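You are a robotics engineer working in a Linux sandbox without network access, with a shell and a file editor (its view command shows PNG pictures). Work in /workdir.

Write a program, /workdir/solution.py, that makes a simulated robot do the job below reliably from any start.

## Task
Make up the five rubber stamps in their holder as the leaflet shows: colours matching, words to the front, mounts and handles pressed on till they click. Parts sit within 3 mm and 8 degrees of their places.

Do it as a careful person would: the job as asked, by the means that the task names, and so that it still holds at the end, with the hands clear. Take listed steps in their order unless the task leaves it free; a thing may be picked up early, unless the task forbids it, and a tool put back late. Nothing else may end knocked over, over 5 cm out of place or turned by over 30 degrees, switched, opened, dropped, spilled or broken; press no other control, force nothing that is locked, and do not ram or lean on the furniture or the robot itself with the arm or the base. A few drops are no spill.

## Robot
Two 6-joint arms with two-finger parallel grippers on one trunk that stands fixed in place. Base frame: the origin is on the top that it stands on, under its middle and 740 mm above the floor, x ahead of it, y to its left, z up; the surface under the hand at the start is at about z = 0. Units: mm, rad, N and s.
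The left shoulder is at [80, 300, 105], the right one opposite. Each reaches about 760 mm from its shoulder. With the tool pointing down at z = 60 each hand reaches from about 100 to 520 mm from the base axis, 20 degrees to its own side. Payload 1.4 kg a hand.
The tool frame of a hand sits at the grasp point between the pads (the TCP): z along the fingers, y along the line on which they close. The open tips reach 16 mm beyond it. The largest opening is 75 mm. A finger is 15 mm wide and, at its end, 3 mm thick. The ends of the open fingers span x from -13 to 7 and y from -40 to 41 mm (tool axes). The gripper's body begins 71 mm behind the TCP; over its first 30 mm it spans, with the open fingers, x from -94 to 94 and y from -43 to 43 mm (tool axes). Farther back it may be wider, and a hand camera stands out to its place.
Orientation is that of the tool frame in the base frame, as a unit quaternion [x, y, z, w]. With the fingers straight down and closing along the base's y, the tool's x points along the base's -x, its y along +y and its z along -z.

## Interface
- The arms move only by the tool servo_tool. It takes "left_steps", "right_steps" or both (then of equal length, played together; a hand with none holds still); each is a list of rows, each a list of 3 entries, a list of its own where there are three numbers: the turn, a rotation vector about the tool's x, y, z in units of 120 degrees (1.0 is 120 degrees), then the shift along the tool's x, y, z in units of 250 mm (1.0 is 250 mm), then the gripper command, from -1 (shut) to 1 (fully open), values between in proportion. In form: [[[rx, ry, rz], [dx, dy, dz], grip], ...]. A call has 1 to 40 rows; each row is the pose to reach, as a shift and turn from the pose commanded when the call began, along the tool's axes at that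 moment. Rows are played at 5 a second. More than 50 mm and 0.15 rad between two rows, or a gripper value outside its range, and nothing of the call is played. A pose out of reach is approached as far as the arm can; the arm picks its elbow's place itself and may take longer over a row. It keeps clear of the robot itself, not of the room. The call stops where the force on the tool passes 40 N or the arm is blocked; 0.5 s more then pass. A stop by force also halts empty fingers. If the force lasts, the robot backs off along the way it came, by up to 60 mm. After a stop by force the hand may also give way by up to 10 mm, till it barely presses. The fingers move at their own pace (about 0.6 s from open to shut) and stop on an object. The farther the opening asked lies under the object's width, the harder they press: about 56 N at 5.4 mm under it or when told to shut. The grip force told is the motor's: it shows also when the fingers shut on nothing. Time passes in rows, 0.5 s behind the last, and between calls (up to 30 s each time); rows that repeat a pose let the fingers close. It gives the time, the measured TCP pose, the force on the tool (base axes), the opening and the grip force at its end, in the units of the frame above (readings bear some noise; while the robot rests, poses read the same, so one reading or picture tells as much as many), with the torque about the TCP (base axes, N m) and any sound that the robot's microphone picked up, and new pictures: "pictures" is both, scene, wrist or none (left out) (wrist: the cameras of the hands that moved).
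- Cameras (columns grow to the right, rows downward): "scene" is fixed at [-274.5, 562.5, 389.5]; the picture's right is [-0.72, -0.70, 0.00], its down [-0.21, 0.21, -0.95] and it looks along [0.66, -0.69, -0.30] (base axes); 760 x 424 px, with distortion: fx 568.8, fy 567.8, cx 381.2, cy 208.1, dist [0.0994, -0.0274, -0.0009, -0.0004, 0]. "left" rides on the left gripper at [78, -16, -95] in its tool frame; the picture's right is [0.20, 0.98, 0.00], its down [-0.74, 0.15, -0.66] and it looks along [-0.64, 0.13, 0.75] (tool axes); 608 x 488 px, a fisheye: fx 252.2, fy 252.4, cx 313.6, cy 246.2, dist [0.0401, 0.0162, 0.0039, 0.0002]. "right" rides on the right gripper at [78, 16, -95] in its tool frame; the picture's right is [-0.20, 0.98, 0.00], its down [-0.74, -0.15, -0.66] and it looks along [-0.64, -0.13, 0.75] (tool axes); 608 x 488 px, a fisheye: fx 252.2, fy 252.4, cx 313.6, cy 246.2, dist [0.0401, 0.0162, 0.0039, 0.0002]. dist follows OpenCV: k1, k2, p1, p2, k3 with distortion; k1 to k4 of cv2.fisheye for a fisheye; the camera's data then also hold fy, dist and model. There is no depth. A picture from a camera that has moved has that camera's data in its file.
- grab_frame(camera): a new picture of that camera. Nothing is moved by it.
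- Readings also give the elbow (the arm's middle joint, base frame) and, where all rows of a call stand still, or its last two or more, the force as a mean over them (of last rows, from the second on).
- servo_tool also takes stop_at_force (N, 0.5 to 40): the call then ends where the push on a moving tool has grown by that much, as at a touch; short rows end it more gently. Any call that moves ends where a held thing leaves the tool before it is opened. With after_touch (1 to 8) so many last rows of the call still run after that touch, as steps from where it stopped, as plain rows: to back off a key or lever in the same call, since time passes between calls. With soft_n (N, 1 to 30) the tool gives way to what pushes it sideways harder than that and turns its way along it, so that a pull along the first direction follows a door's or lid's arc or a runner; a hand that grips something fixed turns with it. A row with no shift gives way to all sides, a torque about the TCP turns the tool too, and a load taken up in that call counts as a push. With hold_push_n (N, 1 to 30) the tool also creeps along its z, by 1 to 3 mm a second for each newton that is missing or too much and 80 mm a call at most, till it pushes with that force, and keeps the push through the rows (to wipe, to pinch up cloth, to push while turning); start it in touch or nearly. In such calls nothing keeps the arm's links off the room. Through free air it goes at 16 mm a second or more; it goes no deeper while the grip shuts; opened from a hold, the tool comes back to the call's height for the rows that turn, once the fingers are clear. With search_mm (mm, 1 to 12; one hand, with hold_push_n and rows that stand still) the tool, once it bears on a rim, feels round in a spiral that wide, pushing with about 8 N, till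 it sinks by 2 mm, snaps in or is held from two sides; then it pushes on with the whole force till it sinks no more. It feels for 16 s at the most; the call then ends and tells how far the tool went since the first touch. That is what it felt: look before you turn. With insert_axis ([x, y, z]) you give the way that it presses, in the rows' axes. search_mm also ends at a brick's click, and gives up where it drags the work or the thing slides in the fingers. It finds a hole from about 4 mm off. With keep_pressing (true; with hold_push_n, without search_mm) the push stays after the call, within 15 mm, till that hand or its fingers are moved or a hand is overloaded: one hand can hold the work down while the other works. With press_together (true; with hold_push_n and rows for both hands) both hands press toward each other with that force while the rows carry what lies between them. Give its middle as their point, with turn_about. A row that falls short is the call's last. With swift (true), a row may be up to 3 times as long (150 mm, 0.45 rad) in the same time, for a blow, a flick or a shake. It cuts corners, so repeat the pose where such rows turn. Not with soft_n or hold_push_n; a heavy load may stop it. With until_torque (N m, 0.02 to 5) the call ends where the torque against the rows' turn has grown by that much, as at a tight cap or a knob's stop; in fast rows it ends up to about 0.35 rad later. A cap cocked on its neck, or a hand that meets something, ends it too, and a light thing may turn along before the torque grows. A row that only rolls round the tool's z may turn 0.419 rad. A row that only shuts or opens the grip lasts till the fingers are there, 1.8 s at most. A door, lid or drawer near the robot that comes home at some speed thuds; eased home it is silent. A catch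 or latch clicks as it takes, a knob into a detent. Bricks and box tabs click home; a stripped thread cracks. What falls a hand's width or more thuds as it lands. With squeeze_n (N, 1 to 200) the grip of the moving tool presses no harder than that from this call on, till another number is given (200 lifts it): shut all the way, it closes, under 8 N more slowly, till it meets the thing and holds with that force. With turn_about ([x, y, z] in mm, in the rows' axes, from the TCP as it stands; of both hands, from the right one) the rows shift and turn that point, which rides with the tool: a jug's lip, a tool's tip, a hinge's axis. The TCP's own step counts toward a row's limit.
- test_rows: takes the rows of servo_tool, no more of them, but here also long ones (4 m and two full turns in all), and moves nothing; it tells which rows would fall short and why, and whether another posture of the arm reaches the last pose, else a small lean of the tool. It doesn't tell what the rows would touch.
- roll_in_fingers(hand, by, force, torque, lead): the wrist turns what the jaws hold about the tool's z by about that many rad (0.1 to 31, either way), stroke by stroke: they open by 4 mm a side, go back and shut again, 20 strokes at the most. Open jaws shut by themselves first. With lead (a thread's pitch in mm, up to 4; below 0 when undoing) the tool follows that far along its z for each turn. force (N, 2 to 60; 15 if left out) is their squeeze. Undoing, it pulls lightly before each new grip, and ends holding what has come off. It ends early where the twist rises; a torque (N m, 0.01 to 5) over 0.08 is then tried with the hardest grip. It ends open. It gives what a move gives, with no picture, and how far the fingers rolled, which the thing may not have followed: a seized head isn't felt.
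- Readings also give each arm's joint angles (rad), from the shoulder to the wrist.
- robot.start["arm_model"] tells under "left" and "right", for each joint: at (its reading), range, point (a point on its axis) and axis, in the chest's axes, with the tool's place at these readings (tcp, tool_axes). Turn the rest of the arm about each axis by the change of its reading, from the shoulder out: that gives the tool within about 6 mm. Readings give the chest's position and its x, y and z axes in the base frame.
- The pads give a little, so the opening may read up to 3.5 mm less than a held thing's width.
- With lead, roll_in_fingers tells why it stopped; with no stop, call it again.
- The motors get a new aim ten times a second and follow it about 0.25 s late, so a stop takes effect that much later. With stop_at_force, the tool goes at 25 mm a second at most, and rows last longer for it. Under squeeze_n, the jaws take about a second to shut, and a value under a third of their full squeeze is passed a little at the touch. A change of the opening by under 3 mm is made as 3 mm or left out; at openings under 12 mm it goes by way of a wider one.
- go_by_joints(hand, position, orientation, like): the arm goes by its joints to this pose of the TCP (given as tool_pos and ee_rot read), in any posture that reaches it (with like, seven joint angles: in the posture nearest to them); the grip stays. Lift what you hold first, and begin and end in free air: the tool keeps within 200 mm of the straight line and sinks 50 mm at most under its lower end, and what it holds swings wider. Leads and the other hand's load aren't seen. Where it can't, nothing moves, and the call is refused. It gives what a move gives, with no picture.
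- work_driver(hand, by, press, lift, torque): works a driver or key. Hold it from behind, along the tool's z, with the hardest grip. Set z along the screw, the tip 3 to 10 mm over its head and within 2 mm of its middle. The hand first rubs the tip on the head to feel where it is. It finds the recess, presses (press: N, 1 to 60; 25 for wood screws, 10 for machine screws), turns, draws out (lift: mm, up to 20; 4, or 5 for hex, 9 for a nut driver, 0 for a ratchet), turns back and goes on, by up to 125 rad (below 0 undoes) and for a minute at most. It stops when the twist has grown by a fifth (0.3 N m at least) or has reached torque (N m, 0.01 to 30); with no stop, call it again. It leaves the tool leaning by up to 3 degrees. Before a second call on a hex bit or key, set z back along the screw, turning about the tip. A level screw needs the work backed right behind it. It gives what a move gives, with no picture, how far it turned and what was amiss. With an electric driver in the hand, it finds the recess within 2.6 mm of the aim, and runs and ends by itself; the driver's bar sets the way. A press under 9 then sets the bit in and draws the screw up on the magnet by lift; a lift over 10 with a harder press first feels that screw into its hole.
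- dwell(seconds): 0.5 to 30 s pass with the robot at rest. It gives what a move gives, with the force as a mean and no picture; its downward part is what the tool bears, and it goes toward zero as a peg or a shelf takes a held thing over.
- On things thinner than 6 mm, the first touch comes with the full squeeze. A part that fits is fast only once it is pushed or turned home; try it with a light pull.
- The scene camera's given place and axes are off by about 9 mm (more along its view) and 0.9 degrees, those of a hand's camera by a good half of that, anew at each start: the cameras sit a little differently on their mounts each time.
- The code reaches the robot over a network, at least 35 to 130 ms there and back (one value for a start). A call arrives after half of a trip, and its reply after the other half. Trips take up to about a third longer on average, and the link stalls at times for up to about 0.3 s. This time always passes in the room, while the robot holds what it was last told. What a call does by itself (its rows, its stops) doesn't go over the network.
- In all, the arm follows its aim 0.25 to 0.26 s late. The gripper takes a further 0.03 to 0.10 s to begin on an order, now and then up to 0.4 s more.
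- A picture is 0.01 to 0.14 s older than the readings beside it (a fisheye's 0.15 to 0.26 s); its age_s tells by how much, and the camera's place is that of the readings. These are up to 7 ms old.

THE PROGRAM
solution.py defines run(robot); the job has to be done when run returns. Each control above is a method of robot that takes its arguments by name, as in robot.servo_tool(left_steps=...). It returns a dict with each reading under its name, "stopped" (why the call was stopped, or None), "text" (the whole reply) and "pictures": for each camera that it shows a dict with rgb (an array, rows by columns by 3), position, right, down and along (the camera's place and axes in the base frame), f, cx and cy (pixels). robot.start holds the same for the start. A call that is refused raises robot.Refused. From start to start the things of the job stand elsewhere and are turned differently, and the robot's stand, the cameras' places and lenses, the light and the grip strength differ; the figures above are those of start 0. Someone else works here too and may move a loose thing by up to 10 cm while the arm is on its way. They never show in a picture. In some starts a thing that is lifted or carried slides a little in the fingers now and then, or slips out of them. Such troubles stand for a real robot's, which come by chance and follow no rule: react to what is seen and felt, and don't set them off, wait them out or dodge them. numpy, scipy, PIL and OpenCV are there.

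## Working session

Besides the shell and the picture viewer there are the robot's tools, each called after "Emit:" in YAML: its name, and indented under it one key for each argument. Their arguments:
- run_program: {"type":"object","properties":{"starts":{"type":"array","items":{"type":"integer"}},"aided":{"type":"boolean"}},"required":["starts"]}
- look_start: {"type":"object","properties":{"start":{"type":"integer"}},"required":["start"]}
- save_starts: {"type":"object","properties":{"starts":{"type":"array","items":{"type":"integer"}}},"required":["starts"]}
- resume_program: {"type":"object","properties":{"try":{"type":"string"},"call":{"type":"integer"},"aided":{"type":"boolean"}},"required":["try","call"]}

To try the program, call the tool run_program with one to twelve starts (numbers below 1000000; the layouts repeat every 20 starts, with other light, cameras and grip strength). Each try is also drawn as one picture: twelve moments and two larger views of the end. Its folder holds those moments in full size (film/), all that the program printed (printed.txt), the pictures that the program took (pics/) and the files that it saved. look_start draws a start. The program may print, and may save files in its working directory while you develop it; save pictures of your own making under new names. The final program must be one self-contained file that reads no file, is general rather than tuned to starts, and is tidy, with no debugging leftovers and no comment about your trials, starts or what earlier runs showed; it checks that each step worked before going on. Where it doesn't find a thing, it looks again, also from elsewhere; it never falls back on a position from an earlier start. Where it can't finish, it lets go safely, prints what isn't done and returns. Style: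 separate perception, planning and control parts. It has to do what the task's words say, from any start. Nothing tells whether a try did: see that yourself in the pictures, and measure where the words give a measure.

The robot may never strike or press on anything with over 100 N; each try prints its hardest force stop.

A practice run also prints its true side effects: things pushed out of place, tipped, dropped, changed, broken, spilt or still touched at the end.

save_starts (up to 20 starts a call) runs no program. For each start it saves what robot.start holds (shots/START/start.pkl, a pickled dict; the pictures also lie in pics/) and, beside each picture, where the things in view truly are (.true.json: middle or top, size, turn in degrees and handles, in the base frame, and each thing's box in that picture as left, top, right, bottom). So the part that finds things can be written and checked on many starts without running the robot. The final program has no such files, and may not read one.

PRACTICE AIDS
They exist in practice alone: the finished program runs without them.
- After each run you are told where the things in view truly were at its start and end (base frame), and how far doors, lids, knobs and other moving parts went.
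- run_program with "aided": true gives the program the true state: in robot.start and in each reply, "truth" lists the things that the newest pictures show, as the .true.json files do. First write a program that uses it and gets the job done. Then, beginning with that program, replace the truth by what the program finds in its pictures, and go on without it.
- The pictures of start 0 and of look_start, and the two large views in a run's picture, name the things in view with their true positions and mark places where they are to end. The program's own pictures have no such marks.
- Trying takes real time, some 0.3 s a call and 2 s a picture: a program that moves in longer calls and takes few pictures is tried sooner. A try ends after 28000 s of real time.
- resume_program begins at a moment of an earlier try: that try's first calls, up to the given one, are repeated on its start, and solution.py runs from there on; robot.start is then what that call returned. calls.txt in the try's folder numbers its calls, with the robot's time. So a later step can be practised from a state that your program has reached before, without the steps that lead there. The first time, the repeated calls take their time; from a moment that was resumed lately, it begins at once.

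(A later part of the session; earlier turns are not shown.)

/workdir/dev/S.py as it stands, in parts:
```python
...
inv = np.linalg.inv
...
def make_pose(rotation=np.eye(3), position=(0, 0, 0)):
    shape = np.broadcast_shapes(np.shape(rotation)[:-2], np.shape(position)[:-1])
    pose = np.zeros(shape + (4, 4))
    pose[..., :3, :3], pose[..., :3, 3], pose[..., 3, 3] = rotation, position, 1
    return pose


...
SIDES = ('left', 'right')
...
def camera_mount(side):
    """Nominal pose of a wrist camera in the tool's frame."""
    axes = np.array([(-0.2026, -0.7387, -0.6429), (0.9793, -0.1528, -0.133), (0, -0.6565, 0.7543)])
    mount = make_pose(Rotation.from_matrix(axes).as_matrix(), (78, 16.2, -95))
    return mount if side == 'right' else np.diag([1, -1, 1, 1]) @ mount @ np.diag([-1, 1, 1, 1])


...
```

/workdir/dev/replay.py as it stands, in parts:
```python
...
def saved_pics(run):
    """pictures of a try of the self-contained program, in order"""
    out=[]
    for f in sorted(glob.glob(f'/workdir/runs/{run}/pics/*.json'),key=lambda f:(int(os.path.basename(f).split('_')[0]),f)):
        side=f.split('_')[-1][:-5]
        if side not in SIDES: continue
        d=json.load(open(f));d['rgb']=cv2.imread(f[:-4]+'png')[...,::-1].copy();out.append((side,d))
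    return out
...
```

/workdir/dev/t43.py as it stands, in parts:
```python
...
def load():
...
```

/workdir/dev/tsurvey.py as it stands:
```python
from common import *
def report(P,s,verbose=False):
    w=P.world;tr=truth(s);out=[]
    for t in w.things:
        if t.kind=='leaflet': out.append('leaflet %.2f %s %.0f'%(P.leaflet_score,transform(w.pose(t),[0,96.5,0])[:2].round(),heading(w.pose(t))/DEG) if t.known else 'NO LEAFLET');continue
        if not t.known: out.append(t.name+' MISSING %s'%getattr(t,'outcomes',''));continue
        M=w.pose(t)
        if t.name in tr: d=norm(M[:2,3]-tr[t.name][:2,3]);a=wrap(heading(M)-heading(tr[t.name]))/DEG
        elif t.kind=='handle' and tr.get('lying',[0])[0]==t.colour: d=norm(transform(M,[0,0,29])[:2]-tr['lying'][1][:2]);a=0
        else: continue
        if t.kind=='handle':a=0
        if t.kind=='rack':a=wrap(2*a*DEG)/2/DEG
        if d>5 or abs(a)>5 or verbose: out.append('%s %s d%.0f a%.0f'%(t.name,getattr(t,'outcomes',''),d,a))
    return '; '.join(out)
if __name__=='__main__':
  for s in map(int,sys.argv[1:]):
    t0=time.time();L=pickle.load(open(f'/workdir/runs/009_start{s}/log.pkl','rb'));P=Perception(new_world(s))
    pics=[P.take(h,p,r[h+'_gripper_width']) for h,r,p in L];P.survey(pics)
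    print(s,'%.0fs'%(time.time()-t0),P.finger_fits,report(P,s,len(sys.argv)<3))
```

View /workdir/runs/034_start135/film.png

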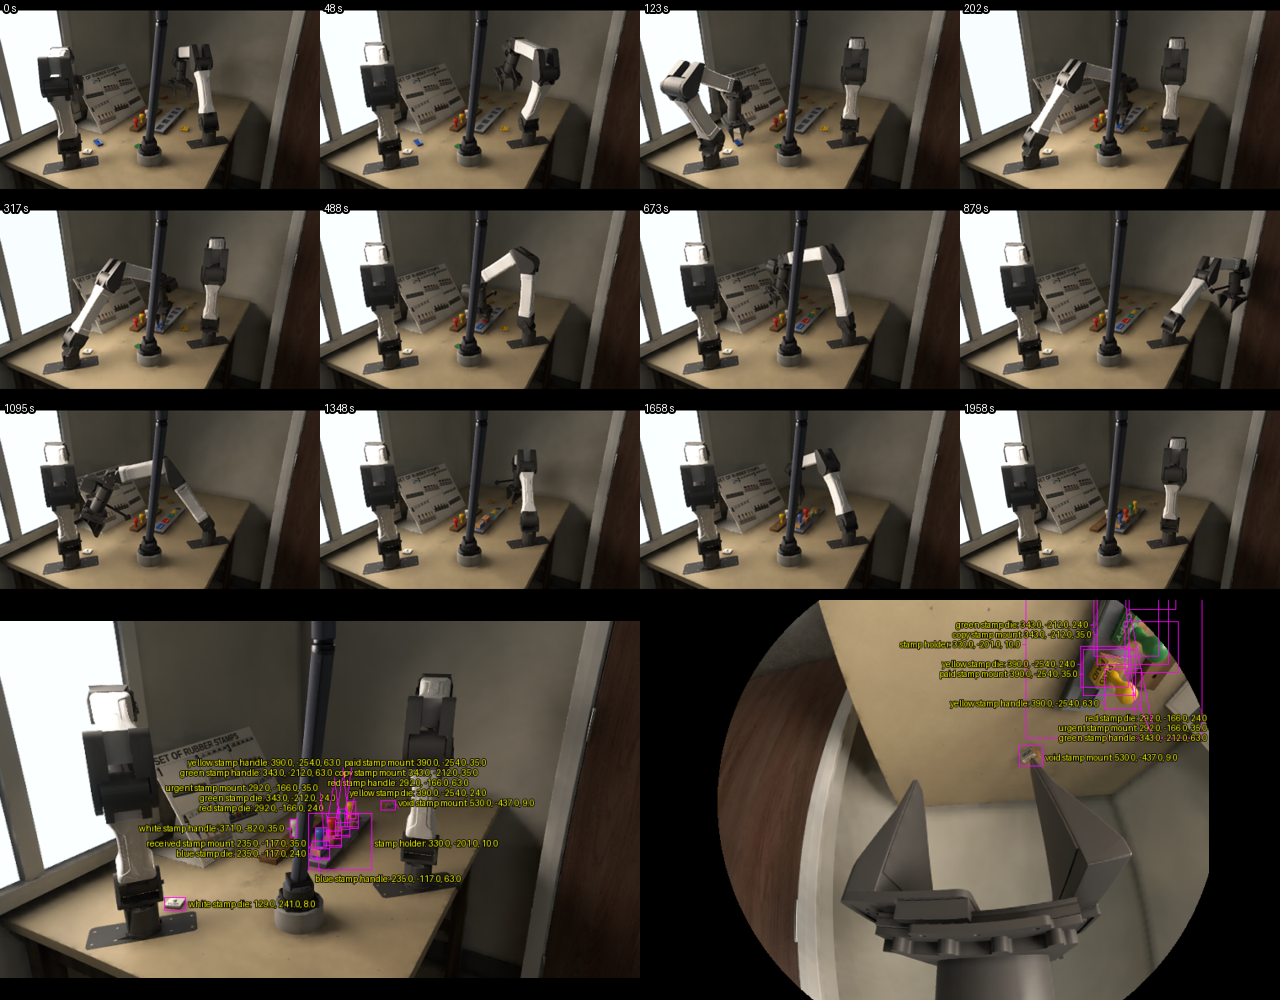

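```bash
cd /workdir && for r in 023_start15 027_start75 029_start95 033_start115; do echo "## $r"; grep -A12 "== white die" runs/$r/log.txt | grep "located\|grip \|SETBACK\|let_go\|gripped" | cut -c1-140; done; sed -n 1,200p src/g_planning.py
```

```text
## 023_start15
  grip left [137. 239.  23.] lean 30 w 34.0 hold [-0.  10.7 22.8] room 0.33
  look 42 l grip dw:28/28
  gripped 33.1 inhand [ 0.   0.3  0.8  0.1  0.1 -0. ]
  let_go None [186.   56.4  -0.5] clicks 0
  grip right [187.  57.  21.] lean 0 w 34.0 hold [ 0.   0.  21.4] room 0.40
  look 45 r grip dw:29/30 H:93/98 R:74/83 L:7/12 db:35/40 dr:33/34 dg:18/21 hr:20/22 hy:49/54 hw:39/39
  gripped 33.1 inhand [ 0.1  0.9  0.3  0.1 -0.   0. ]
  let_go holder [ 435.4 -289.6   15.7] clicks 0
## 027_start75
  located white die [130.6 242.6   5.5] tilt 0 head -115 False [33, -41, -27, -36]
  grip left [140. 238.  22.] lean 30 w 34.0 hold [-0.  10.8 22. ] room 0.33
  look 47 l grip dw:27/28
  gripped 33.0 inhand [-0.1  0.3  0.1  0.2  0.  -0. ]
  let_go None [185.2  56.5  -0.4] clicks 0
  grip right [185.  55.  22.] lean 0 w 34.0 hold [ 0.   0.  22.3] room 0.40
  look 50 r grip dw:29/30 H:89/104 R:80/83 db:37/40 dr:39/39 hr:19/20 hy:52/54 hw:34/34
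  gripped 32.8 inhand [-0.   0.6  1.4 -0.2  0.1 -0. ]
## 029_start95
  located white die [129.1 242.9   5.5] tilt 0 head -115 False [-9, 12, -38, -33]
  grip left [138. 238.  22.] lean 30 w 34.0 hold [-0.  10.7 22. ] room 0.33
  look 51 l grip dw:26/28
  gripped 33.2 inhand [-0.1  1.  -0.6  0.2  0.  -0. ]
  !! SETBACK white die it slipped out of the fingers
  located white die [194.2  56.9   5.5] tilt 0 head -59 True [-9, 12, -38, -33]
  grip right [194.  57.  22.] lean 0 w 34.0 hold [ 0.  -0.  22.3] room 0.38
  look 56 r grip dw:29/30 H:81/96 R:81/85 L:8/12 db:30/40 dr:27/27 hr:26/28 hy:52/54 hw:37/37
  gripped 32.8 inhand [ 0.2 -0.6  0.1 -0.2 -0.1  0. ]
## 033_start115
  located white die [130.7 242.8   5.6] tilt 0 head -115 False [-16, 30, -32, 15]
  grip left [140. 238.  22.] lean 30 w 34.0 hold [-0.  10.7 22. ] room 0.33
  look 47 l grip dw:28/28
  gripped 32.9 inhand [-0.1  0.5 -0.6 -0.2  0.  -0. ]
  let_go None [186.5  56.6  -0.5] clicks 0
  grip right [186.  56.  22.] lean 0 w 34.0 hold [ 0.   0.  22.3] room 0.40
  look 50 r grip dw:29/30 H:88/110 R:76/83 db:28/40 dr:36/39 hr:21/22 hy:45/48 hw:31/31
  gripped 32.9 inhand [ 0.1  0.7  0.3  0.1  0.  -0. ]
# ======================================================================================
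# Planning
# ======================================================================================

# Spheres round the links in their own frames, as x, y, z and radius.
LINK_SPHERES = {2: np.array([(0, 0, 0, 48), (55, 0, 55, 48), (120, 0, 60, 38), (180, 0, 60, 38)]),
                3: np.array([(5, 0, 5, 50), (35, 0, -45, 42), (72, 0, -70, 46)]), 4: np.array([(0, 0, 0, 52)])}
# What the robot keeps apart by itself, as capsules: the link that each rides on, its two ends and its radius.
# Link 6 is the tool and link 7 the table; the capsules of the right arm are given.
INNER_CAPSULES = np.array([
    (7, -3, 0, 0, 0, 0, 21, 46), (7, -10, 0, 50, -2, 0, 79, 26), (7, 11, 0, 61, -140, 0, 488, 10),
    (7, 67, -374, 37, 67, -221, 37, 29), (7, 67, 374, 37, 67, 221, 37, 29),
    (0, 18, 0, -5, 7, -5, -4, 41), (1, 4, -3, 32, -52, 0, 245, 34)], float)
OUTER_CAPSULES = np.array([
    (2, 58, 0, 60, 250, 0, 50, 42), (3, 85, -26, -62, 85, 13, -91, 20), (3, 5, 0, 5, 30, 0, -74, 32),
    (6, -10, 12, -122, 76, 10, -110, 14), (6, 83, 20, -105, 90, 21, -114, 19), (6, -86, -57, -75, -86, 57, -65, 17),
    *[(6, x0, sign * y0, z0, x1, sign * y1, z1, radius) for sign in (-1, 1) for x0, y0, z0, x1, y1, z1, radius
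      in ((4, 38, 10, 5, 60, -64, 11), (-7, 37, 6, -77, 58, -64, 13), (-6, 50, -63, -79, 50, -61, 22))]], float)
SELF_MARGIN = 7.0
# An arm that reaches round behind the post hardly gets out again.
BEHIND_POST = (turn(Y, -20 * DEG) @ shift(-410), np.array([300.0, 25, 900]))
FINGER_TIPS = np.array([(-7.3, 0, 16.6), (7.3, 0, 16.6)])
TIP_HEIGHT = 4.8
LEANS, MAX_LEAN = (0, 7, 14, 22, 30, 37, 44, -10, -20, -30, -37, -44), 54 * DEG
SEAT_DEPTH = {'die': POCKET_DEPTH, 'mount': DIE_PEG, 'handle': HANDLE_PEG}
PICK_RISE, HOVER = 14.0, 25.0
PICK_GAP, RELEASE_GAP = 14.0, 8.0
TRAVEL_FLOOR, TRAVEL_MARGIN = 18.0, 14.0
PRESS_FORCES = (18, 23, 27, 31)
STAGING_COST, RESTAGING_COST, FAILURE_COST = 4.0, 25.0, 20.0
ARM_COST = {'left': 1.5, 'right': 0.0}
PARKED = {'left': (5, 170, 195, 22), 'right': (-28, 220, 195, 22)}

# Grasps of a part: tool poses in the part's frame, the widths between the fingers, and how awkward they are.
Grasps = namedtuple('Grasps', 'hold width cost')
# A move of a part to a pose in the frame of `onto`, which is None for the table.
Transfer = namedtuple('Transfer', 'side hold width onto goal cost')


def other_side(side):
    return SIDES[side == SIDES[0]]


def polar_pose(side, bearing, radius, height, lean):
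    """The tool pointing down and leaning outward, at a bearing in degrees from the arm's base."""
    return (shift(*ARM_BASE[side][:2]) @ turn(Z, np.multiply(bearing, DEG)) @ shift(radius, 0, height)
            @ turn(Y, -np.multiply(lean, DEG)) @ DOWN)


def parked_joints(side):
    return inverse(side, polar_pose(side, *PARKED[side]))


def lean_cost(tool):
    return (tilt(tool @ DOWN) / (20 * DEG)) ** 2


def approach(tool, rise):
    """The poses on the way to a tool pose: hovering, straight above it, and there."""
    above = moved(tool, Z * rise)
    return np.stack([above @ shift(z=-HOVER), above, tool])


def hand_spheres(side):
    """Spheres round a shut hand in the tool's frame, and how each moves along y as the fingers open."""
    finger = []
    for z in (14.5, 8, 0, -10, -22, -35, -48, -60, -72):
        back = np.interp(z, (-72, -40, 13.4), (-80, -53.5, -7.25))
        thickness = np.interp(z, (-55, -46, -12.2, 15), (25, 21.5, 7.5, 2.6))
        finger += [(7.3, 0, z, 0), (7.3, thickness, z, 0), (back / 2, thickness / 2 + 1.3, z, 0), (back, 1.3, z, 0)]
    finger += [(-92, 0, -50, 0), (-92, 21, -50, 0), *[(x, 10.5, -61, 11) for x in (-81, -63, -45, -27)]]
    camera_y = camera_mount(side)[1, 3]
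    body = [(x, y, -86, 15) for x in (-80, -55, -30, -8) for y in (-31, 0, 31)]
    body += [(84, camera_y, -106, 23), (50, camera_y, -108, 20), (15, 0, -112, 22), (-44, 0, -115, 36)]
    spheres = np.r_[finger, np.multiply(finger, (1, -1, 1, 1)), body]
    return spheres, np.repeat([0.5, -0.5, 0], (len(finger), len(finger), len(body)))


def place_capsules(side, capsules, frames):
    """Capsules as both ends and the radius, where the links have these frames."""
    links = np.stack([*frames, np.broadcast_to(np.eye(4), frames[0].shape)], -3)[..., capsules[:, 0].astype(int), :, :]
    ends = transform(links, capsules[:, 1:7].reshape(-1, 2, 3) * (1, 1 if side == 'right' else -1, 1))
    return ends[..., 0, :], ends[..., 1, :], capsules[:, 7]


def capsule_gap(these, those):
    """The least distance between two sets of capsules."""
    (a, b), (c, d) = (end[..., None, :] for end in these[:2]), (end[..., None, :, :] for end in those[:2])
    u, v, w = b - a, d - c, a - c
    uu, uv, vv, uw, vw = ((p * q).sum(-1) for p, q in ((u, u), (u, v), (v, v), (u, w), (v, w)))
    s = np.clip((uv * vw - vv * uw) / (uu * vv - uv ** 2 + 1e-6), 0, 1)
    t = np.clip((uv * s + vw) / (vv + 1e-6), 0, 1)
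    s = np.clip((uv * t - uw) / (uu + 1e-6), 0, 1)
    return (norm(w + u * s[..., None] - v * t[..., None], axis=-1) - these[2][:, None] - those[2]).min((-2, -1))


def self_gap(side, frames, outer=OUTER_CAPSULES):
    """How far the outer part of an arm is from its own inner part and from the robot's post."""
    return capsule_gap(place_capsules(side, outer, frames), place_capsules(side, INNER_CAPSULES, frames))


def corner_points(shape):
    steps = np.array(np.meshgrid((-1, 0, 1), (-1, 0, 1), (-1, 1))).reshape(3, -1).T
    return np.concatenate([transform(box, steps * half) for box, half in shape.boxes])


class Clearance:
    """How far one arm, with what it carries, stays from everything else; the other arm is taken as parked."""

    def __init__(self, world, side, leave_out=(), other_joints=None):
        self.world, self.side = world, side
        load = [thing for thing in world.things if thing.known and thing.parent == side and thing not in leave_out]
        self.boxes, rack = [*world.boxes([*leave_out, *load]), BEHIND_POST], world.things[1]
        # Until a handle has been seen from near by, it may yet stand in any free hole of the rack.
        for handle in [thing for thing in world.things if thing.kind == 'handle' and thing.parent is None and not thing.sure][:1]:
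            self.boxes += [(world.pose(rack) @ hole @ box, half)
                           for hole in world.free_holes() for box, half in handle.shape.boxes]
        self.hand, self.opens = hand_spheres(side)
        self.outer = OUTER_CAPSULES
        for thing in load:
            points = transform(world.local_pose(thing), corner_points(thing.shape))
            self.hand, self.opens = np.r_[self.hand, np.c_[points, 0 * points[:, 0]]], np.r_[self.opens, 0 * points[:, 0]]
            length = np.outer((-18, 18), Z if thing.kind == 'handle' else X)
            ends = transform(world.local_pose(thing), centre_of(thing.shape) + length)
            self.outer = np.r_[self.outer, [(6, *(ends * (1, 1 if side == 'right' else -1, 1)).ravel(), 28)]]
        other = other_side(side)
        frames = world.true_frames(other, parked_joints(other) if other_joints is None else other_joints)
        self.other_arm = place_capsules(other, np.r_[INNER_CAPSULES[-2:], OUTER_CAPSULES], frames)

    def at(self, joints, opening):
        """For each row of readings, the distances to things and to the robot itself, and the height of the lowest point.

        The robot keeps clear of itself by its readings, so that distance is reckoned both ways.
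        """
        frames = self.world.true_frames(self.side, joints)
        hand = self.hand[:, :3] + Y * (self.opens * np.reshape(opening, (-1, 1)))[..., None]
        radii = np.concatenate([self.hand[:, 3]] + [spheres[:, 3] for spheres in LINK_SPHERES.values()])
        links = [transform(frames[i], spheres[:, :3]) for i, spheres in LINK_SPHERES.items()]
        points = np.concatenate([transform(frames[6], hand), *links], 1)
        own = [self_gap(self.side, link_frames(self.side, joints)) - SELF_MARGIN, self_gap(self.side, frames, self.outer) - 4,
               capsule_gap(place_capsules(self.side, self.outer, frames), self.other_arm) - SELF_MARGIN]
        own += [100 * norm((joints - barred) * (1, 1, 1, 0.5, 0.5, 0.2), axis=1) - 12 for barred in self.world.barred[self.side]]
        things = (self.near(points[:, radii == 0], points[:, radii > 0], radii) - radii).min(1)
        return things, np.min(own, axis=0), (points[..., 2] - radii).min(1)

    def near(self, fine, coarse, radii):
        """Distances to the boxes, leaving out those that are far from all the points."""
        distances = np.zeros((len(fine), len(radii)))
        for points, columns, reach in ((fine, radii == 0, 30), (coarse, radii > 0, 80)):
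            low, high = points.min((0, 1)) - reach, points.max((0, 1)) + reach
            close = [(box, half) for box, half in self.boxes
                     if (np.abs(box[:3, 3] - (low + high) / 2) < np.abs(box[:3, :3]) @ half + (high - low) / 2).all()]
            distances[:, columns] = Boxes(close).distance(points)
        return distances


def handle_grasps(pose):
    """Grasps round the knob of a handle or, where room is short, its neck: tool poses with their widths and costs."""
    axis = pose[:3, 2]
    ways = [(KNOB_MIDDLE, KNOB_WIDTH, lean, back, cost) for lean in LEANS for back, cost in ((7, 0), (12, 6))]
    if abs(axis[2]) > 0.9:
        closings = turn(axis, np.arange(0, 360, 15) * DEG)[:, :3, :3] @ pose[:3, 0]
    else:
        closings = np.outer((-1, 1), np.cross(Z, axis))
        ways += [(NECK_MIDDLE, NECK_WIDTH, lean, back, 30) for lean in LEANS if abs(lean) < 25 for back in (11, 13)]
    for closing, (middle, width, lean, back, cost) in product(unit(closings), ways):
        tool = moved(pointing_down(closing) @ turn(Y, -lean * DEG) @ shift(z=-back), transform(pose, middle))
        yield moved(tool, Z * max(TIP_HEIGHT - transform(tool, FINGER_TIPS)[:, 2].min(), 0)), width, cost + 20 * closing[2] ** 2


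def block_grasps(part, pose):
    """The same for a die or mount. The fingertips have to stay over the holder when a die is in its pocket."""
    (box, half), axes, upright = part.shape.boxes[0], pose[:3, :3].T, pose[2, 2] > 0.9
    for k, sign in product(np.flatnonzero(np.abs(axes[:, 2]) < 0.6), (-1, 1)):
        straight = pointing_down(sign * axes[k])
        long, tall = sorted({0, 1, 2} - {k}, key=lambda i: abs(axes[i, 2]))
        # Heights of the fingertips over the part's lower face, and their costs.
        if half[tall] > 6:
            levels = [(TIP_HEIGHT, 0), (half[tall] - 3, 1), (2 * half[tall] - 6, 4)]
        else:
            levels = [(POCKET_DEPTH + 0.7, 0), (4, 0), (POCKET_DEPTH + 2.3, 30)]
        for lean, offset, skew_by, (level, cost) in product(LEANS, (0, -0.35, 0.35, -0.7, 0.7), (0, -18, 18), levels):
            if skew_by and (lean < 30 or not upright) or level < TIP_HEIGHT and upright and abs(lean) < 20:
                continue
            spot = transform(pose, box[:3, 3]) + axes[long] * offset * half[long]
            tool = moved(turn(Z, skew_by * DEG) @ straight @ turn(Y, -lean * DEG) @ shift(z=-11), spot)
            tool[2, 3] += spot[2] - half[tall] + level - transform(tool, FINGER_TIPS)[:, 2].min()
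            yield tool, 2 * half[k], (cost + 0.05 * level + (offset * half[long] / 7) ** 2
                                      + 12 * bool(skew_by) + 20 * axes[k, 2] ** 2)


def pointing_down(closing):
    along = unit(np.cross(closing, -Z))
    return make_pose(np.c_[along, closing, np.cross(along, closing)])


def grasps_of(part, pose):
    """The ways to take a part that has this pose, with the fingers coming from above."""
    tools, widths, costs = map(np.array, zip(*(handle_grasps(pose) if part.kind == 'handle' else block_grasps(part, pose))))
    return Grasps(inv(pose) @ tools, widths, costs - costs.min())
```

```bash
cd /workdir && sed -n 200,478p src/g_planning.py
```

```text
    return Grasps(inv(pose) @ tools, widths, costs - costs.min())


class Search:
    """Where to try next for an opening that may lie a little off where it is seen."""

    STEP, CAPTURE, SCATTER = 0.2, 0.75, 0.6
    SPOTS = np.moveaxis(np.mgrid[-22:23, -22:23], 0, -1) * STEP

    def __init__(self, doubt):
        self.belief = (1 + (norm(self.SPOTS, axis=-1) / doubt) ** 2 / 4) ** -3

    def best(self):
        return self.SPOTS.reshape(-1, 2)[cv2.GaussianBlur(self.belief, (0, 0), self.SCATTER / self.STEP).argmax()]

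    def rule_out(self, spot):
        self.belief *= 1 - 0.9 / (1 + (norm(self.SPOTS - spot, axis=-1) / self.CAPTURE) ** 6)


class Planner:
    """Chooses grasps, places and paths in the world as it is known."""

    def __init__(self, world):
        self.world = world
        self.holder = world.things[0]
        self.stagings, self.failed_grasps = Counter(), []

    def seat_of(self, part):
        """What a part belongs on, and its pose there."""
        if part.kind == 'die':
            return self.holder, shift(POCKET_X[part.colour], 0, HOLDER_SIZE[2] - POCKET_DEPTH)
        kind, height = ('die', DIE_HEIGHT) if part.kind == 'mount' else ('mount', MOUNT_HEIGHT - HANDLE_PEG)
        return next(thing for thing in self.world.things if (thing.kind, thing.colour) == (kind, part.colour)), shift(z=height)

    def seat_goals(self, part):
        """The same, with every way that the part may be turned there."""
        onto, seat = self.seat_of(part)
        return onto, seat @ turn(Z, np.arange(0, 360, 15 if part.kind == 'handle' else 360) * DEG)

    def is_at_seat(self, part):
        onto, seat = self.seat_of(part)
        return onto.known and part.known and sits_in(part, self.world.local_pose_in(part, onto), seat)

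    # ---- how well an arm gets to a pose ----

    def reach_cost(self, side, tool, rise):
        """The cost of nearing the joints' limits and of leaning, which weighs more at a seat."""
        if len(tool) > 1 and tool.size > 1e5:
            return np.concatenate([self.reach_cost(side, some, rise) for some in np.array_split(tool, 2)])
        room = joint_room(self.world.joints_for(side, approach(tool, rise))).min(0)
        cost = (np.maximum(0.25 - room, 0) / 0.09) ** 2 + lean_cost(tool) * (1 if rise == PICK_RISE else 3)
        return np.where(room > 0.04, cost, np.inf)

    def crowding_cost(self, clearance, tool, rise, opening):
        """For tool poses in reach, the cost of coming close to things on the way there."""
        cost = np.zeros(len(tool))
        for poses, width in zip(approach(tool, rise), (MAX_OPENING, opening, opening)):
            *gaps, height = clearance.at(self.world.joints_for(clearance.side, poses), np.minimum(width, MAX_OPENING))
            gap = np.minimum(*gaps)
            cost = np.maximum(cost, np.where((gap > 2) & (height > 3), (np.maximum(8 - gap, 0) / 2.5) ** 2, np.inf))
        return cost

    def pick_costs(self, side, part, pose, grasps):
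        tools = pose @ grasps.hold
        cost = grasps.cost + self.reach_cost(side, tools, PICK_RISE)
        for failed in self.failed_grasps:
            change = to_twist(inv(failed) @ tools)
            cost += FAILURE_COST / (1 + (norm(change[:, :3], axis=1) / 25) ** 4 + (norm(change[:, 3:], axis=1) / (12 * DEG)) ** 4)
        ok = np.isfinite(cost)
        if ok.any():
            cost[ok] += self.crowding_cost(Clearance(self.world, side, [part]), tools[ok], PICK_RISE, grasps.width[ok] + PICK_GAP)
        return cost

    def place_cost(self, clearance, part, onto, goal, hold, width):
        """The cost of putting a part down with one grasp."""
        tool, rise = (self.world.pose(onto) @ goal @ hold)[None], self.rise(part, onto)
        cost = self.reach_cost(clearance.side, tool, rise)[0]
        if np.isfinite(cost):
            lift = 0 if onto is None else 8
            cost += self.crowding_cost(clearance, moved(tool, Z * lift), rise - lift, width + RELEASE_GAP)[0]
            tips = transform(goal @ hold, FINGER_TIPS)[:, 2].min() - goal[2, 3]
            if onto is self.holder and tips < POCKET_DEPTH:
                return np.inf
            if onto not in (None, self.holder) and not self.can_press(clearance.side, tool[0]):
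                return np.inf
        return cost

    def can_press(self, side, tool):
        """Whether the arm may be aimed as far beyond a tool pose as the hardest press asks."""
        joints = self.world.joints_for(side, tool)
        joints = joints + PRESS_FORCES[-1] * give_under_load(link_frames(side, joints), tool[:3, 3])
        return joint_room(joints) > 0.02 and self_gap(side, link_frames(side, joints)) > SELF_MARGIN

    @staticmethod
    def rise(part, onto):
        return PICK_RISE if onto is None else SEAT_DEPTH[part.kind] + 10

    # ---- moving a part ----

    def cheapest(self, part, grasps, costs, onto, goals, goal_costs):
        """The best pair of a grasp and a goal; `costs` holds those of the grasps for each arm."""
        best = None
        for side, cost in costs.items() if len(goals) else ():
            ok = np.isfinite(cost) & (tilt(self.world.pose(onto) @ goals[0] @ grasps.hold @ DOWN) < MAX_LEAN)
            if onto is None:
                ok &= transform(goals[0] @ grasps.hold, FINGER_TIPS)[..., 2].min(1) > 3
            if not ok.any():
                continue
            own, cost = select(select(grasps, ok), np.argsort(cost[ok])[:300]), np.sort(cost[ok])[:300]
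            clearance, base = Clearance(self.world, side, [part]), cost + goal_costs[:, None]
            total = base + self.reach_cost(side, (self.world.pose(onto) @ goals)[:, None] @ own.hold, self.rise(part, onto))
            for _ in range(min(30 * len(cost), 200)):
                i, k = np.unravel_index(total.argmin(), total.shape)
                if total[i, k] >= (best.cost if best else np.inf):
                    break
                total[i, k] = np.inf
                full = base[i, k] + self.place_cost(clearance, part, onto, goals[i], own.hold[k], own.width[k])
                if full < (best.cost if best else np.inf):
                    best = Transfer(side, own.hold[k], own.width[k], onto, goals[i], full)
        return best

    def to_seat(self, part, grasps, costs):
        onto, goals = self.seat_goals(part)
        costs = {side: cost + grasps.cost for side, cost in costs.items()}
        return self.cheapest(part, grasps, costs, onto, goals, np.zeros(len(goals)))

    def free_places(self, part):
        """Level poses on bare table, within the outline of the arms' bases and the things on it, and their costs."""
        others = [thing for thing in self.world.things if thing.known and thing is not part]
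        corners = [self.world.pose(thing)[:2, 3] for thing in others] + [base[:2] for base in ARM_BASE.values()]
        spots = np.array([(x, y, 0.0) for x in range(130, 480, 28) for y in range(-560, 300, 28)])
        room = Boxes(self.world.boxes([part])).distance(spots + 10 * Z)
        keep = (Delaunay(corners).find_simplex(spots[:, :2]) >= 0) & (room > 48)
        way = sum(norm(spots - self.world.middle(thing), axis=1) for thing in (part, self.holder) if thing.known)
        costs = (np.maximum(80 - room, 0) / 20) ** 2 + way / 400
        best = np.flatnonzero(keep)[np.argsort(costs[keep])[:60]]
        places = make_pose(position=spots[best])[:, None] @ turn(Z, np.arange(0, 360, 30) * DEG)
        return places.reshape(-1, 4, 4), np.repeat(costs[best], 12) + STAGING_COST

    def to_table(self, part, grasps, costs):
        """The best place to set a part down so that it can be taken to its seat from there."""
        places, cost = self.free_places(part)
        goals = places @ resting_poses(part.kind, part.colour)[0]
        return self.cheapest(part, grasps, costs, None, goals, cost + self.onward_costs(part, goals))

    def tip_over(self, part, grasps, costs):
        """The best way to stand a part on an edge, as near to its usual way up as the hand can lean, to drop back from there."""
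        (places, place_costs), best = self.free_places(part), None
        # A hand can lean farthest at a middling distance from its arm's base.
        place_costs += np.min([((norm(places[:, :2, 3] - base[:2], axis=1) - 380) / 80) ** 2 for base in ARM_BASE.values()], 0)
        poses = (turn(Y, -np.array(LEANS) * DEG) @ DOWN)[:, None] @ inv(grasps.hold)
        poses = moved(poses, -transform(poses, centre_of(part.shape)[None])[..., 0, :])
        poses = moved(poses, -Z * transform(poses, corner_points(part.shape))[..., 2:].min(-2))
        left_over = np.abs(tilt(poses) - tilt(resting_poses(part.kind, part.colour)[0])) / DEG
        left_over[transform(poses @ grasps.hold, FINGER_TIPS)[..., 2].min(-1) < 3.5] = np.inf
        options = [(total[k], side, pose[k], k) for side, cost in costs.items()
                   for pose, total in zip(poses, cost + 20 + np.maximum(left_over, 30)) for k in np.argsort(total)[:4]]
        for total, side, pose, k in sorted(options, key=lambda option: option[0]):
            if total + place_costs.min(initial=np.inf) >= (best.cost if best else np.inf):
                break
            found = self.cheapest(part, select(grasps, [k]), {side: np.array([total])}, None, places @ pose, place_costs)
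            best = min(filter(None, (best, found)), key=lambda transfer: transfer.cost, default=None)
        return best

    def out_of_hand(self, part, width):
        """A pose to leave the part in the hand in, or None."""
        grasps = Grasps(inv(self.world.local_pose(part))[None], np.array([width]), np.zeros(1))
        costs = {part.parent: np.zeros(1)}
        transfer = self.holder.known and self.to_table(part, grasps, costs) or self.tip_over(part, grasps, costs)
        return transfer and transfer.goal

    def onward_costs(self, part, poses):
        """Roughly what it will cost to take a part from each of these poses to its seat."""
        grasps = grasps_of(part, resting_poses(part.kind, part.colour)[0])
        onto, goals = self.seat_goals(part)
        costs = np.full(len(poses), 60.0)
        for side in SIDES:
            tools = (self.world.pose(onto) @ goals)[:, None] @ grasps.hold
            there = 2 * grasps.cost + self.reach_cost(side, tools, self.rise(part, onto)).min(0) + ARM_COST[side]
            best = np.argsort(there)[:16]
            costs = np.minimum(costs, (there[best] + self.reach_cost(side, poses[:, None] @ grasps.hold[best], PICK_RISE)).min(1))
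        return costs

    def transfer(self, part):
        """The next move for a part that lies somewhere: to its seat, or to a better place first."""
        pose = self.world.pose(part)
        grasps = grasps_of(part, pose)
        costs = {side: self.pick_costs(side, part, pose, grasps) + ARM_COST[side] for side in SIDES}
        direct = self.to_seat(part, grasps, costs)
        reluctance = RESTAGING_COST * self.stagings[part]
        if direct and direct.cost < STAGING_COST + 2 + reluctance:
            return direct
        staged = self.to_table(part, grasps, costs)
        if direct and not (staged and staged.cost + reluctance < direct.cost):
            return direct
        return staged or self.tip_over(part, grasps, costs)

    def in_place(self, part):
        """The best grasp to press on a part where it is, or None."""
        pose = self.world.pose(part)
        grasps = grasps_of(part, pose)
        awkwardness = 2 * (grasps.cost + lean_cost(pose @ grasps.hold))
        costs = {side: self.pick_costs(side, part, pose, grasps) + awkwardness for side in SIDES}
        options = (Transfer(side, grasps.hold[i], grasps.width[i], None, None, cost[i] + ARM_COST[side])
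                   for side, cost in costs.items() for i in np.flatnonzero(np.isfinite(cost)))
        return next((grasp for grasp in sorted(options, key=lambda grasp: grasp.cost)
                     if self.can_press(grasp.side, pose @ grasp.hold)), None)

    # ---- moving an empty hand ----

    def is_roomy(self, side, joints):
        """For each row of readings, whether an open hand stands well clear of everything there."""
        ok = (joint_room(joints) > 0.08) & (joints[:, 2] > 0.68)
        if ok.any():
            gap, own_gap, height = Clearance(self.world, side).at(joints[ok], MAX_OPENING)
            ok[ok] = (gap > 18) & (own_gap > 12) & (height > 40)
        return ok

    def viewpoint(self, spot, leave_out, tried):
        """An arm and a tool pose for a close, open look at a spot, away from the eyes already tried."""
        blockers, options = Boxes(self.world.boxes(leave_out)), []
        around = spot + np.array([(0, 0, 0), (18, 0, 0), (-18, 0, 0), (0, 18, 0), (0, -18, 0)])
        for side in SIDES:
            bearing = np.arctan2(*(spot - ARM_BASE[side])[1::-1])
            swing, lean, distance = map(np.ravel, np.meshgrid((0, -35, 35, -70, 70), (0, 14, 28, 40), (175, 215, 270, 340)))
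            turns = turn(Z, bearing + swing * DEG) @ turn(Y, -lean * DEG) @ DOWN
            eyes = spot - distance[:, None] * (turns[:, :3, :3] @ unit(np.array([-0.36, 0, 0.93])))
            tools = make_pose(position=eyes) @ turns @ shift(*-camera_mount(side)[:3, 3])
            joints = self.world.joints_for(side, tools)
            for i in np.flatnonzero(self.is_roomy(side, joints)):
                hidden = blockers.hide(eyes[i], around).mean()
                cost = distance[i] + 1.5 * lean[i] + 0.3 * abs(swing[i]) + 20 * (side == 'left') + 300 * hidden
                options.append((cost + sum(max(0, 300 - 2.5 * norm(eyes[i] - eye)) for eye in tried), side, tools[i]))
        return min(options, key=lambda option: option[0])[1:] if options else None

    def route(self, side, goal, opening):
        """Readings of the joints that lead to the goal by straight moves with room to spare, or None."""
        ends = np.array([self.world.joints[side], goal])
        raised = []
        for joints in (*ends, ends.mean(0)):
            tool, outward = self.world.true_frames(side, joints)[-1], turn(Z, joints[0])[:3, 0]
            for rise, inward, lean in product((15, 35, 60, 95), (0, 45), (0, 15)):
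                turned = turn(np.cross(outward, Z), lean * DEG) @ tool
                raised.append(make_pose(turned[:3, :3], tool[:3, 3] + Z * rise - outward * inward))
        bearing, radius, height = (grid.ravel() for grid in np.meshgrid(np.arange(-140, 141, 20), (200, 310), (130, 190)))
        ring = inverse(side, polar_pose(side, bearing, radius, height, 20))
        ring[:, 5] = ends[:, 5].mean()
        vias = np.r_[self.world.joints_for(side, np.array(raised)), ring]
        vias = vias[joint_room(vias) > 0.05]
        clearance = Clearance(self.world, side, (), self.world.joints[other_side(side)])

        def spare(joints):
            gap, own_gap, lowest = clearance.at(joints, opening)
            return np.min([gap, own_gap + TRAVEL_MARGIN - 3, lowest - TRAVEL_FLOOR], axis=0)

        def is_clear(start, end):
            joints = np.linspace(start, end, int(np.abs(end - start).sum() / 0.035) + 2)
            away = cdist(forward(side, joints)[:, :3, 3], places[:2])
            return (spare(joints) > np.minimum((at_ends - 1 + 0.1 * away).min(1), TRAVEL_MARGIN)).all()

        nodes = np.r_[ends, vias[spare(vias) > TRAVEL_MARGIN]]
        places, at_ends = forward(side, nodes)[:, :3, 3], spare(ends)
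        lengths, checked = cdist(places, places) + 40 * cdist(nodes, nodes) + 30, set()
        while True:
            before = dijkstra(lengths, indices=1, return_predecessors=True)[1]
            if before[0] < 0:
                return None
            path = [0]
            while path[-1] != 1:
                path.append(before[path[-1]])
            for a, b in zip(path, path[1:]):
                if (a, b) not in checked and not is_clear(nodes[a], nodes[b]):
                    lengths[a, b] = lengths[b, a] = np.inf
                    break
                checked.add((a, b))
            else:
                return nodes[path[1:]]
```

```bash
cd /workdir/dev && cat t84.py; OMP_NUM_THREADS=1 python t84.py 034_start135 034_start132 2>&1 | cut -c1-200
```

```text
from replay import *
from tsurvey import report
for run in sys.argv[1:]:
    t0=time.time();w,P,by,pics=survey_pics(run);fw=P.find_washed_out;log=[]
    def f(part,pics): s=part.support;fw(part,pics);log.append('WASH %s %.0f>%.0f'%(part.name,s,part.support))
    P.find_washed_out=f
    P.survey(pics);print(run,'%.0fs'%(time.time()-t0),re.sub(r'leaflet [^;]*;?|\[[^]]*\] ','',report(P,int(run.split('start')[1]))),log,'min',sorted((round(t.support),t.kind[0]+t.colour[0]) for t in P.parts if t.parent is None)[:2],flush=True)
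034_start135 85s  red die d7 a0; red mount d6 a3; white mount d4 a5 [] min [(12, 'dw'), (112, 'dr')]
034_start132 15s holder MISSING [-1, -20, -39, -17, -17, -36, -34]; rack MISSING ; NO LEAFLET; blue die MISSING ; red die MISSING ; green die MISSING ; yellow die MISSING ; white die MISSING ; blue mo
```

```bash
cd /workdir/dev && cat > lspics.py <<'E'
from replay import *
run=sys.argv[1];a,b=int(sys.argv[2]),int(sys.argv[3])
fs=sorted(glob.glob(f'/workdir/runs/{run}/pics/*.json'),key=lambda f:(int(os.path.basename(f).split('_')[0]),f))
out=[]
for f in fs:
    n=int(os.path.basename(f).split('_')[0]);side=f.split('_')[-1][:-5]
    if side not in SIDES or not a<=n<=b: continue
    d=json.load(open(f));p=np.array(d['position']);al=np.array(d['along']);R=np.c_[d['right'],d['down'],d['along']]
    tcp=(make_pose(R,p)@inv(camera_mount(side)))
    out.append(f"{n}{side[0]}{np.round(tcp[:3,3]).astype(int).tolist()}".replace(' ',''))
print(' '.join(out))
E
python lspics.py 034_start135 0 125
```

```text
0l[306,297,178] 0r[395,-297,121] 7l[228,313,194] 11l[208,217,194] 14l[130,146,194] 19l[33,133,195] 23l[-62,180,194] 27l[24,171,140] 31l[167,229,139] 34l[154,134,260] 38l[246,334,261] 43r[170,-490,195] 47r[255,-406,196] 52r[280,-283,195] 56r[237,-174,194] 59r[144,-95,194] 63r[169,-224,141] 68r[165,-375,139] 73r[300,-301,258] 78r[376,-110,110] 84l[211,202,74] 89l[184,194,61] 94l[189,196,34] 107l[233,-109,80] 113l[234,-111,50] 125l[233,-111,48]
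```

```bash
cd /workdir/dev && python lspics.py 034_start135 270 720; echo; python lspics.py 034_start132 0 330
```

```text
274r[297,-171,47] 284r[293,-169,79] 287r[130,23,78] 290r[113,13,66] 294r[111,10,37] 308r[349,-215,80] 313r[342,-215,46] 322r[346,-215,78] 326r[225,-258,75] 329r[205,-245,60] 335r[207,-244,33] 348r[212,-255,59] 362r[219,-262,63] 366r[217,-262,35] 379r[390,-254,80] 384r[390,-255,46] 392r[389,-255,77] 398r[150,177,104] 402r[147,172,81] 406r[97,154,138] 410r[148,169,81] 415r[98,157,142] 421l[292,255,193] 425l[229,126,194] 428l[97,63,195] 431l[186,144,140] 434l[123,49,257] 438l[319,272,261] 443r[128,-580,195] 446r[269,-504,194] 450r[346,-360,196] 453r[331,-200,195] 457r[240,-75,196] 460r[249,-233,141] 463r[185,-456,138] 466r[358,-387,261] 471l[221,75,172] 474l[68,20,175] 477l[257,72,238] 482r[274,-546,175] 485r[379,-402,175] 489r[378,-214,175] 492r[286,-61,176] 495r[125,23,175] 498r[227,-125,118] 501r[278,-399,120] 504r[403,-235,239] 509r[220,-691,73] 513r[226,-711,68] 517r[212,-718,74] 520r[204,-703,86] 525r[207,-714,76] 529r[207,-710,74] 534r[206,-705,76] 538r[206,-709,72] 555l[68,129,287] 559l[226,254,290] 563r[74,-500,225] 566r[179,-464,227] 570r[245,-373,226] 573r[257,-266,225] 577r[210,-167,223] 580r[257,-397,289] 585l[318,113,194] 588l[167,-4,196] 591l[272,117,139] 594l[197,-12,255] 598r[209,-637,195] 601r[367,-512,195] 605r[431,-314,194] 608r[379,-113,195] 612r[237,24,194] 616r[304,-164,142] 621r[267,-486,139] 624r[450,-342,259] 628l[229,314,195] 631l[205,215,194] 634l[132,148,194] 637l[32,132,195] 641l[-61,179,194] 644l[25,173,140] 647l[166,226,138] 650l[153,136,256] 653l[249,333,262] 657r[169,-491,194] 660r[255,-405,195] 663r[281,-286,193] 667r[239,-172,194] 671r[143,-97,196] 674r[167,-223,140] 677r[165,-376,138] 680r[301,-302,261] 685r[152,182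,99] 690r[595,-189,65] 695r[603,-162,53] 699r[618,-169,26] 714r[254,-317,53]

0l[307,296,178] 0r[398,-297,119] 7l[228,313,193] 12l[206,217,196] 16l[129,144,195] 20l[33,133,195] 23l[-59,179,193] 28l[24,174,142] 32l[167,225,140] 37l[155,135,259] 40l[248,332,259] 45r[166,-491,196] 50r[255,-405,196] 53r[280,-284,194] 58r[238,-172,195] 62r[142,-94,196] 65r[167,-225,138] 69r[165,-376,141] 72r[300,-303,256] 77l[292,81,104] 84r[331,32,108] 87r[369,-5,109] 95l[-93,138,74] 100l[-129,137,60] 105l[-139,141,37] 127l[190,-190,62] 140r[182,-194,55] 144r[183,-198,33] 162r[402,-422,63] 175r[403,-424,65] 180r[401,-424,35] 193r[456,-482,70] 205r[456,-482,64] 209r[455,-486,40] 223r[457,-482,68] 234r[457,-483,63] 239r[457,-483,34] 253r[458,-481,65] 265r[455,-481,64] 270r[458,-481,36] 281r[456,-481,63] 292r[457,-481,63] 297r[457,-481,39] 309r[458,-482,67] 320r[456,-481,63] 324r[458,-481,42]
```

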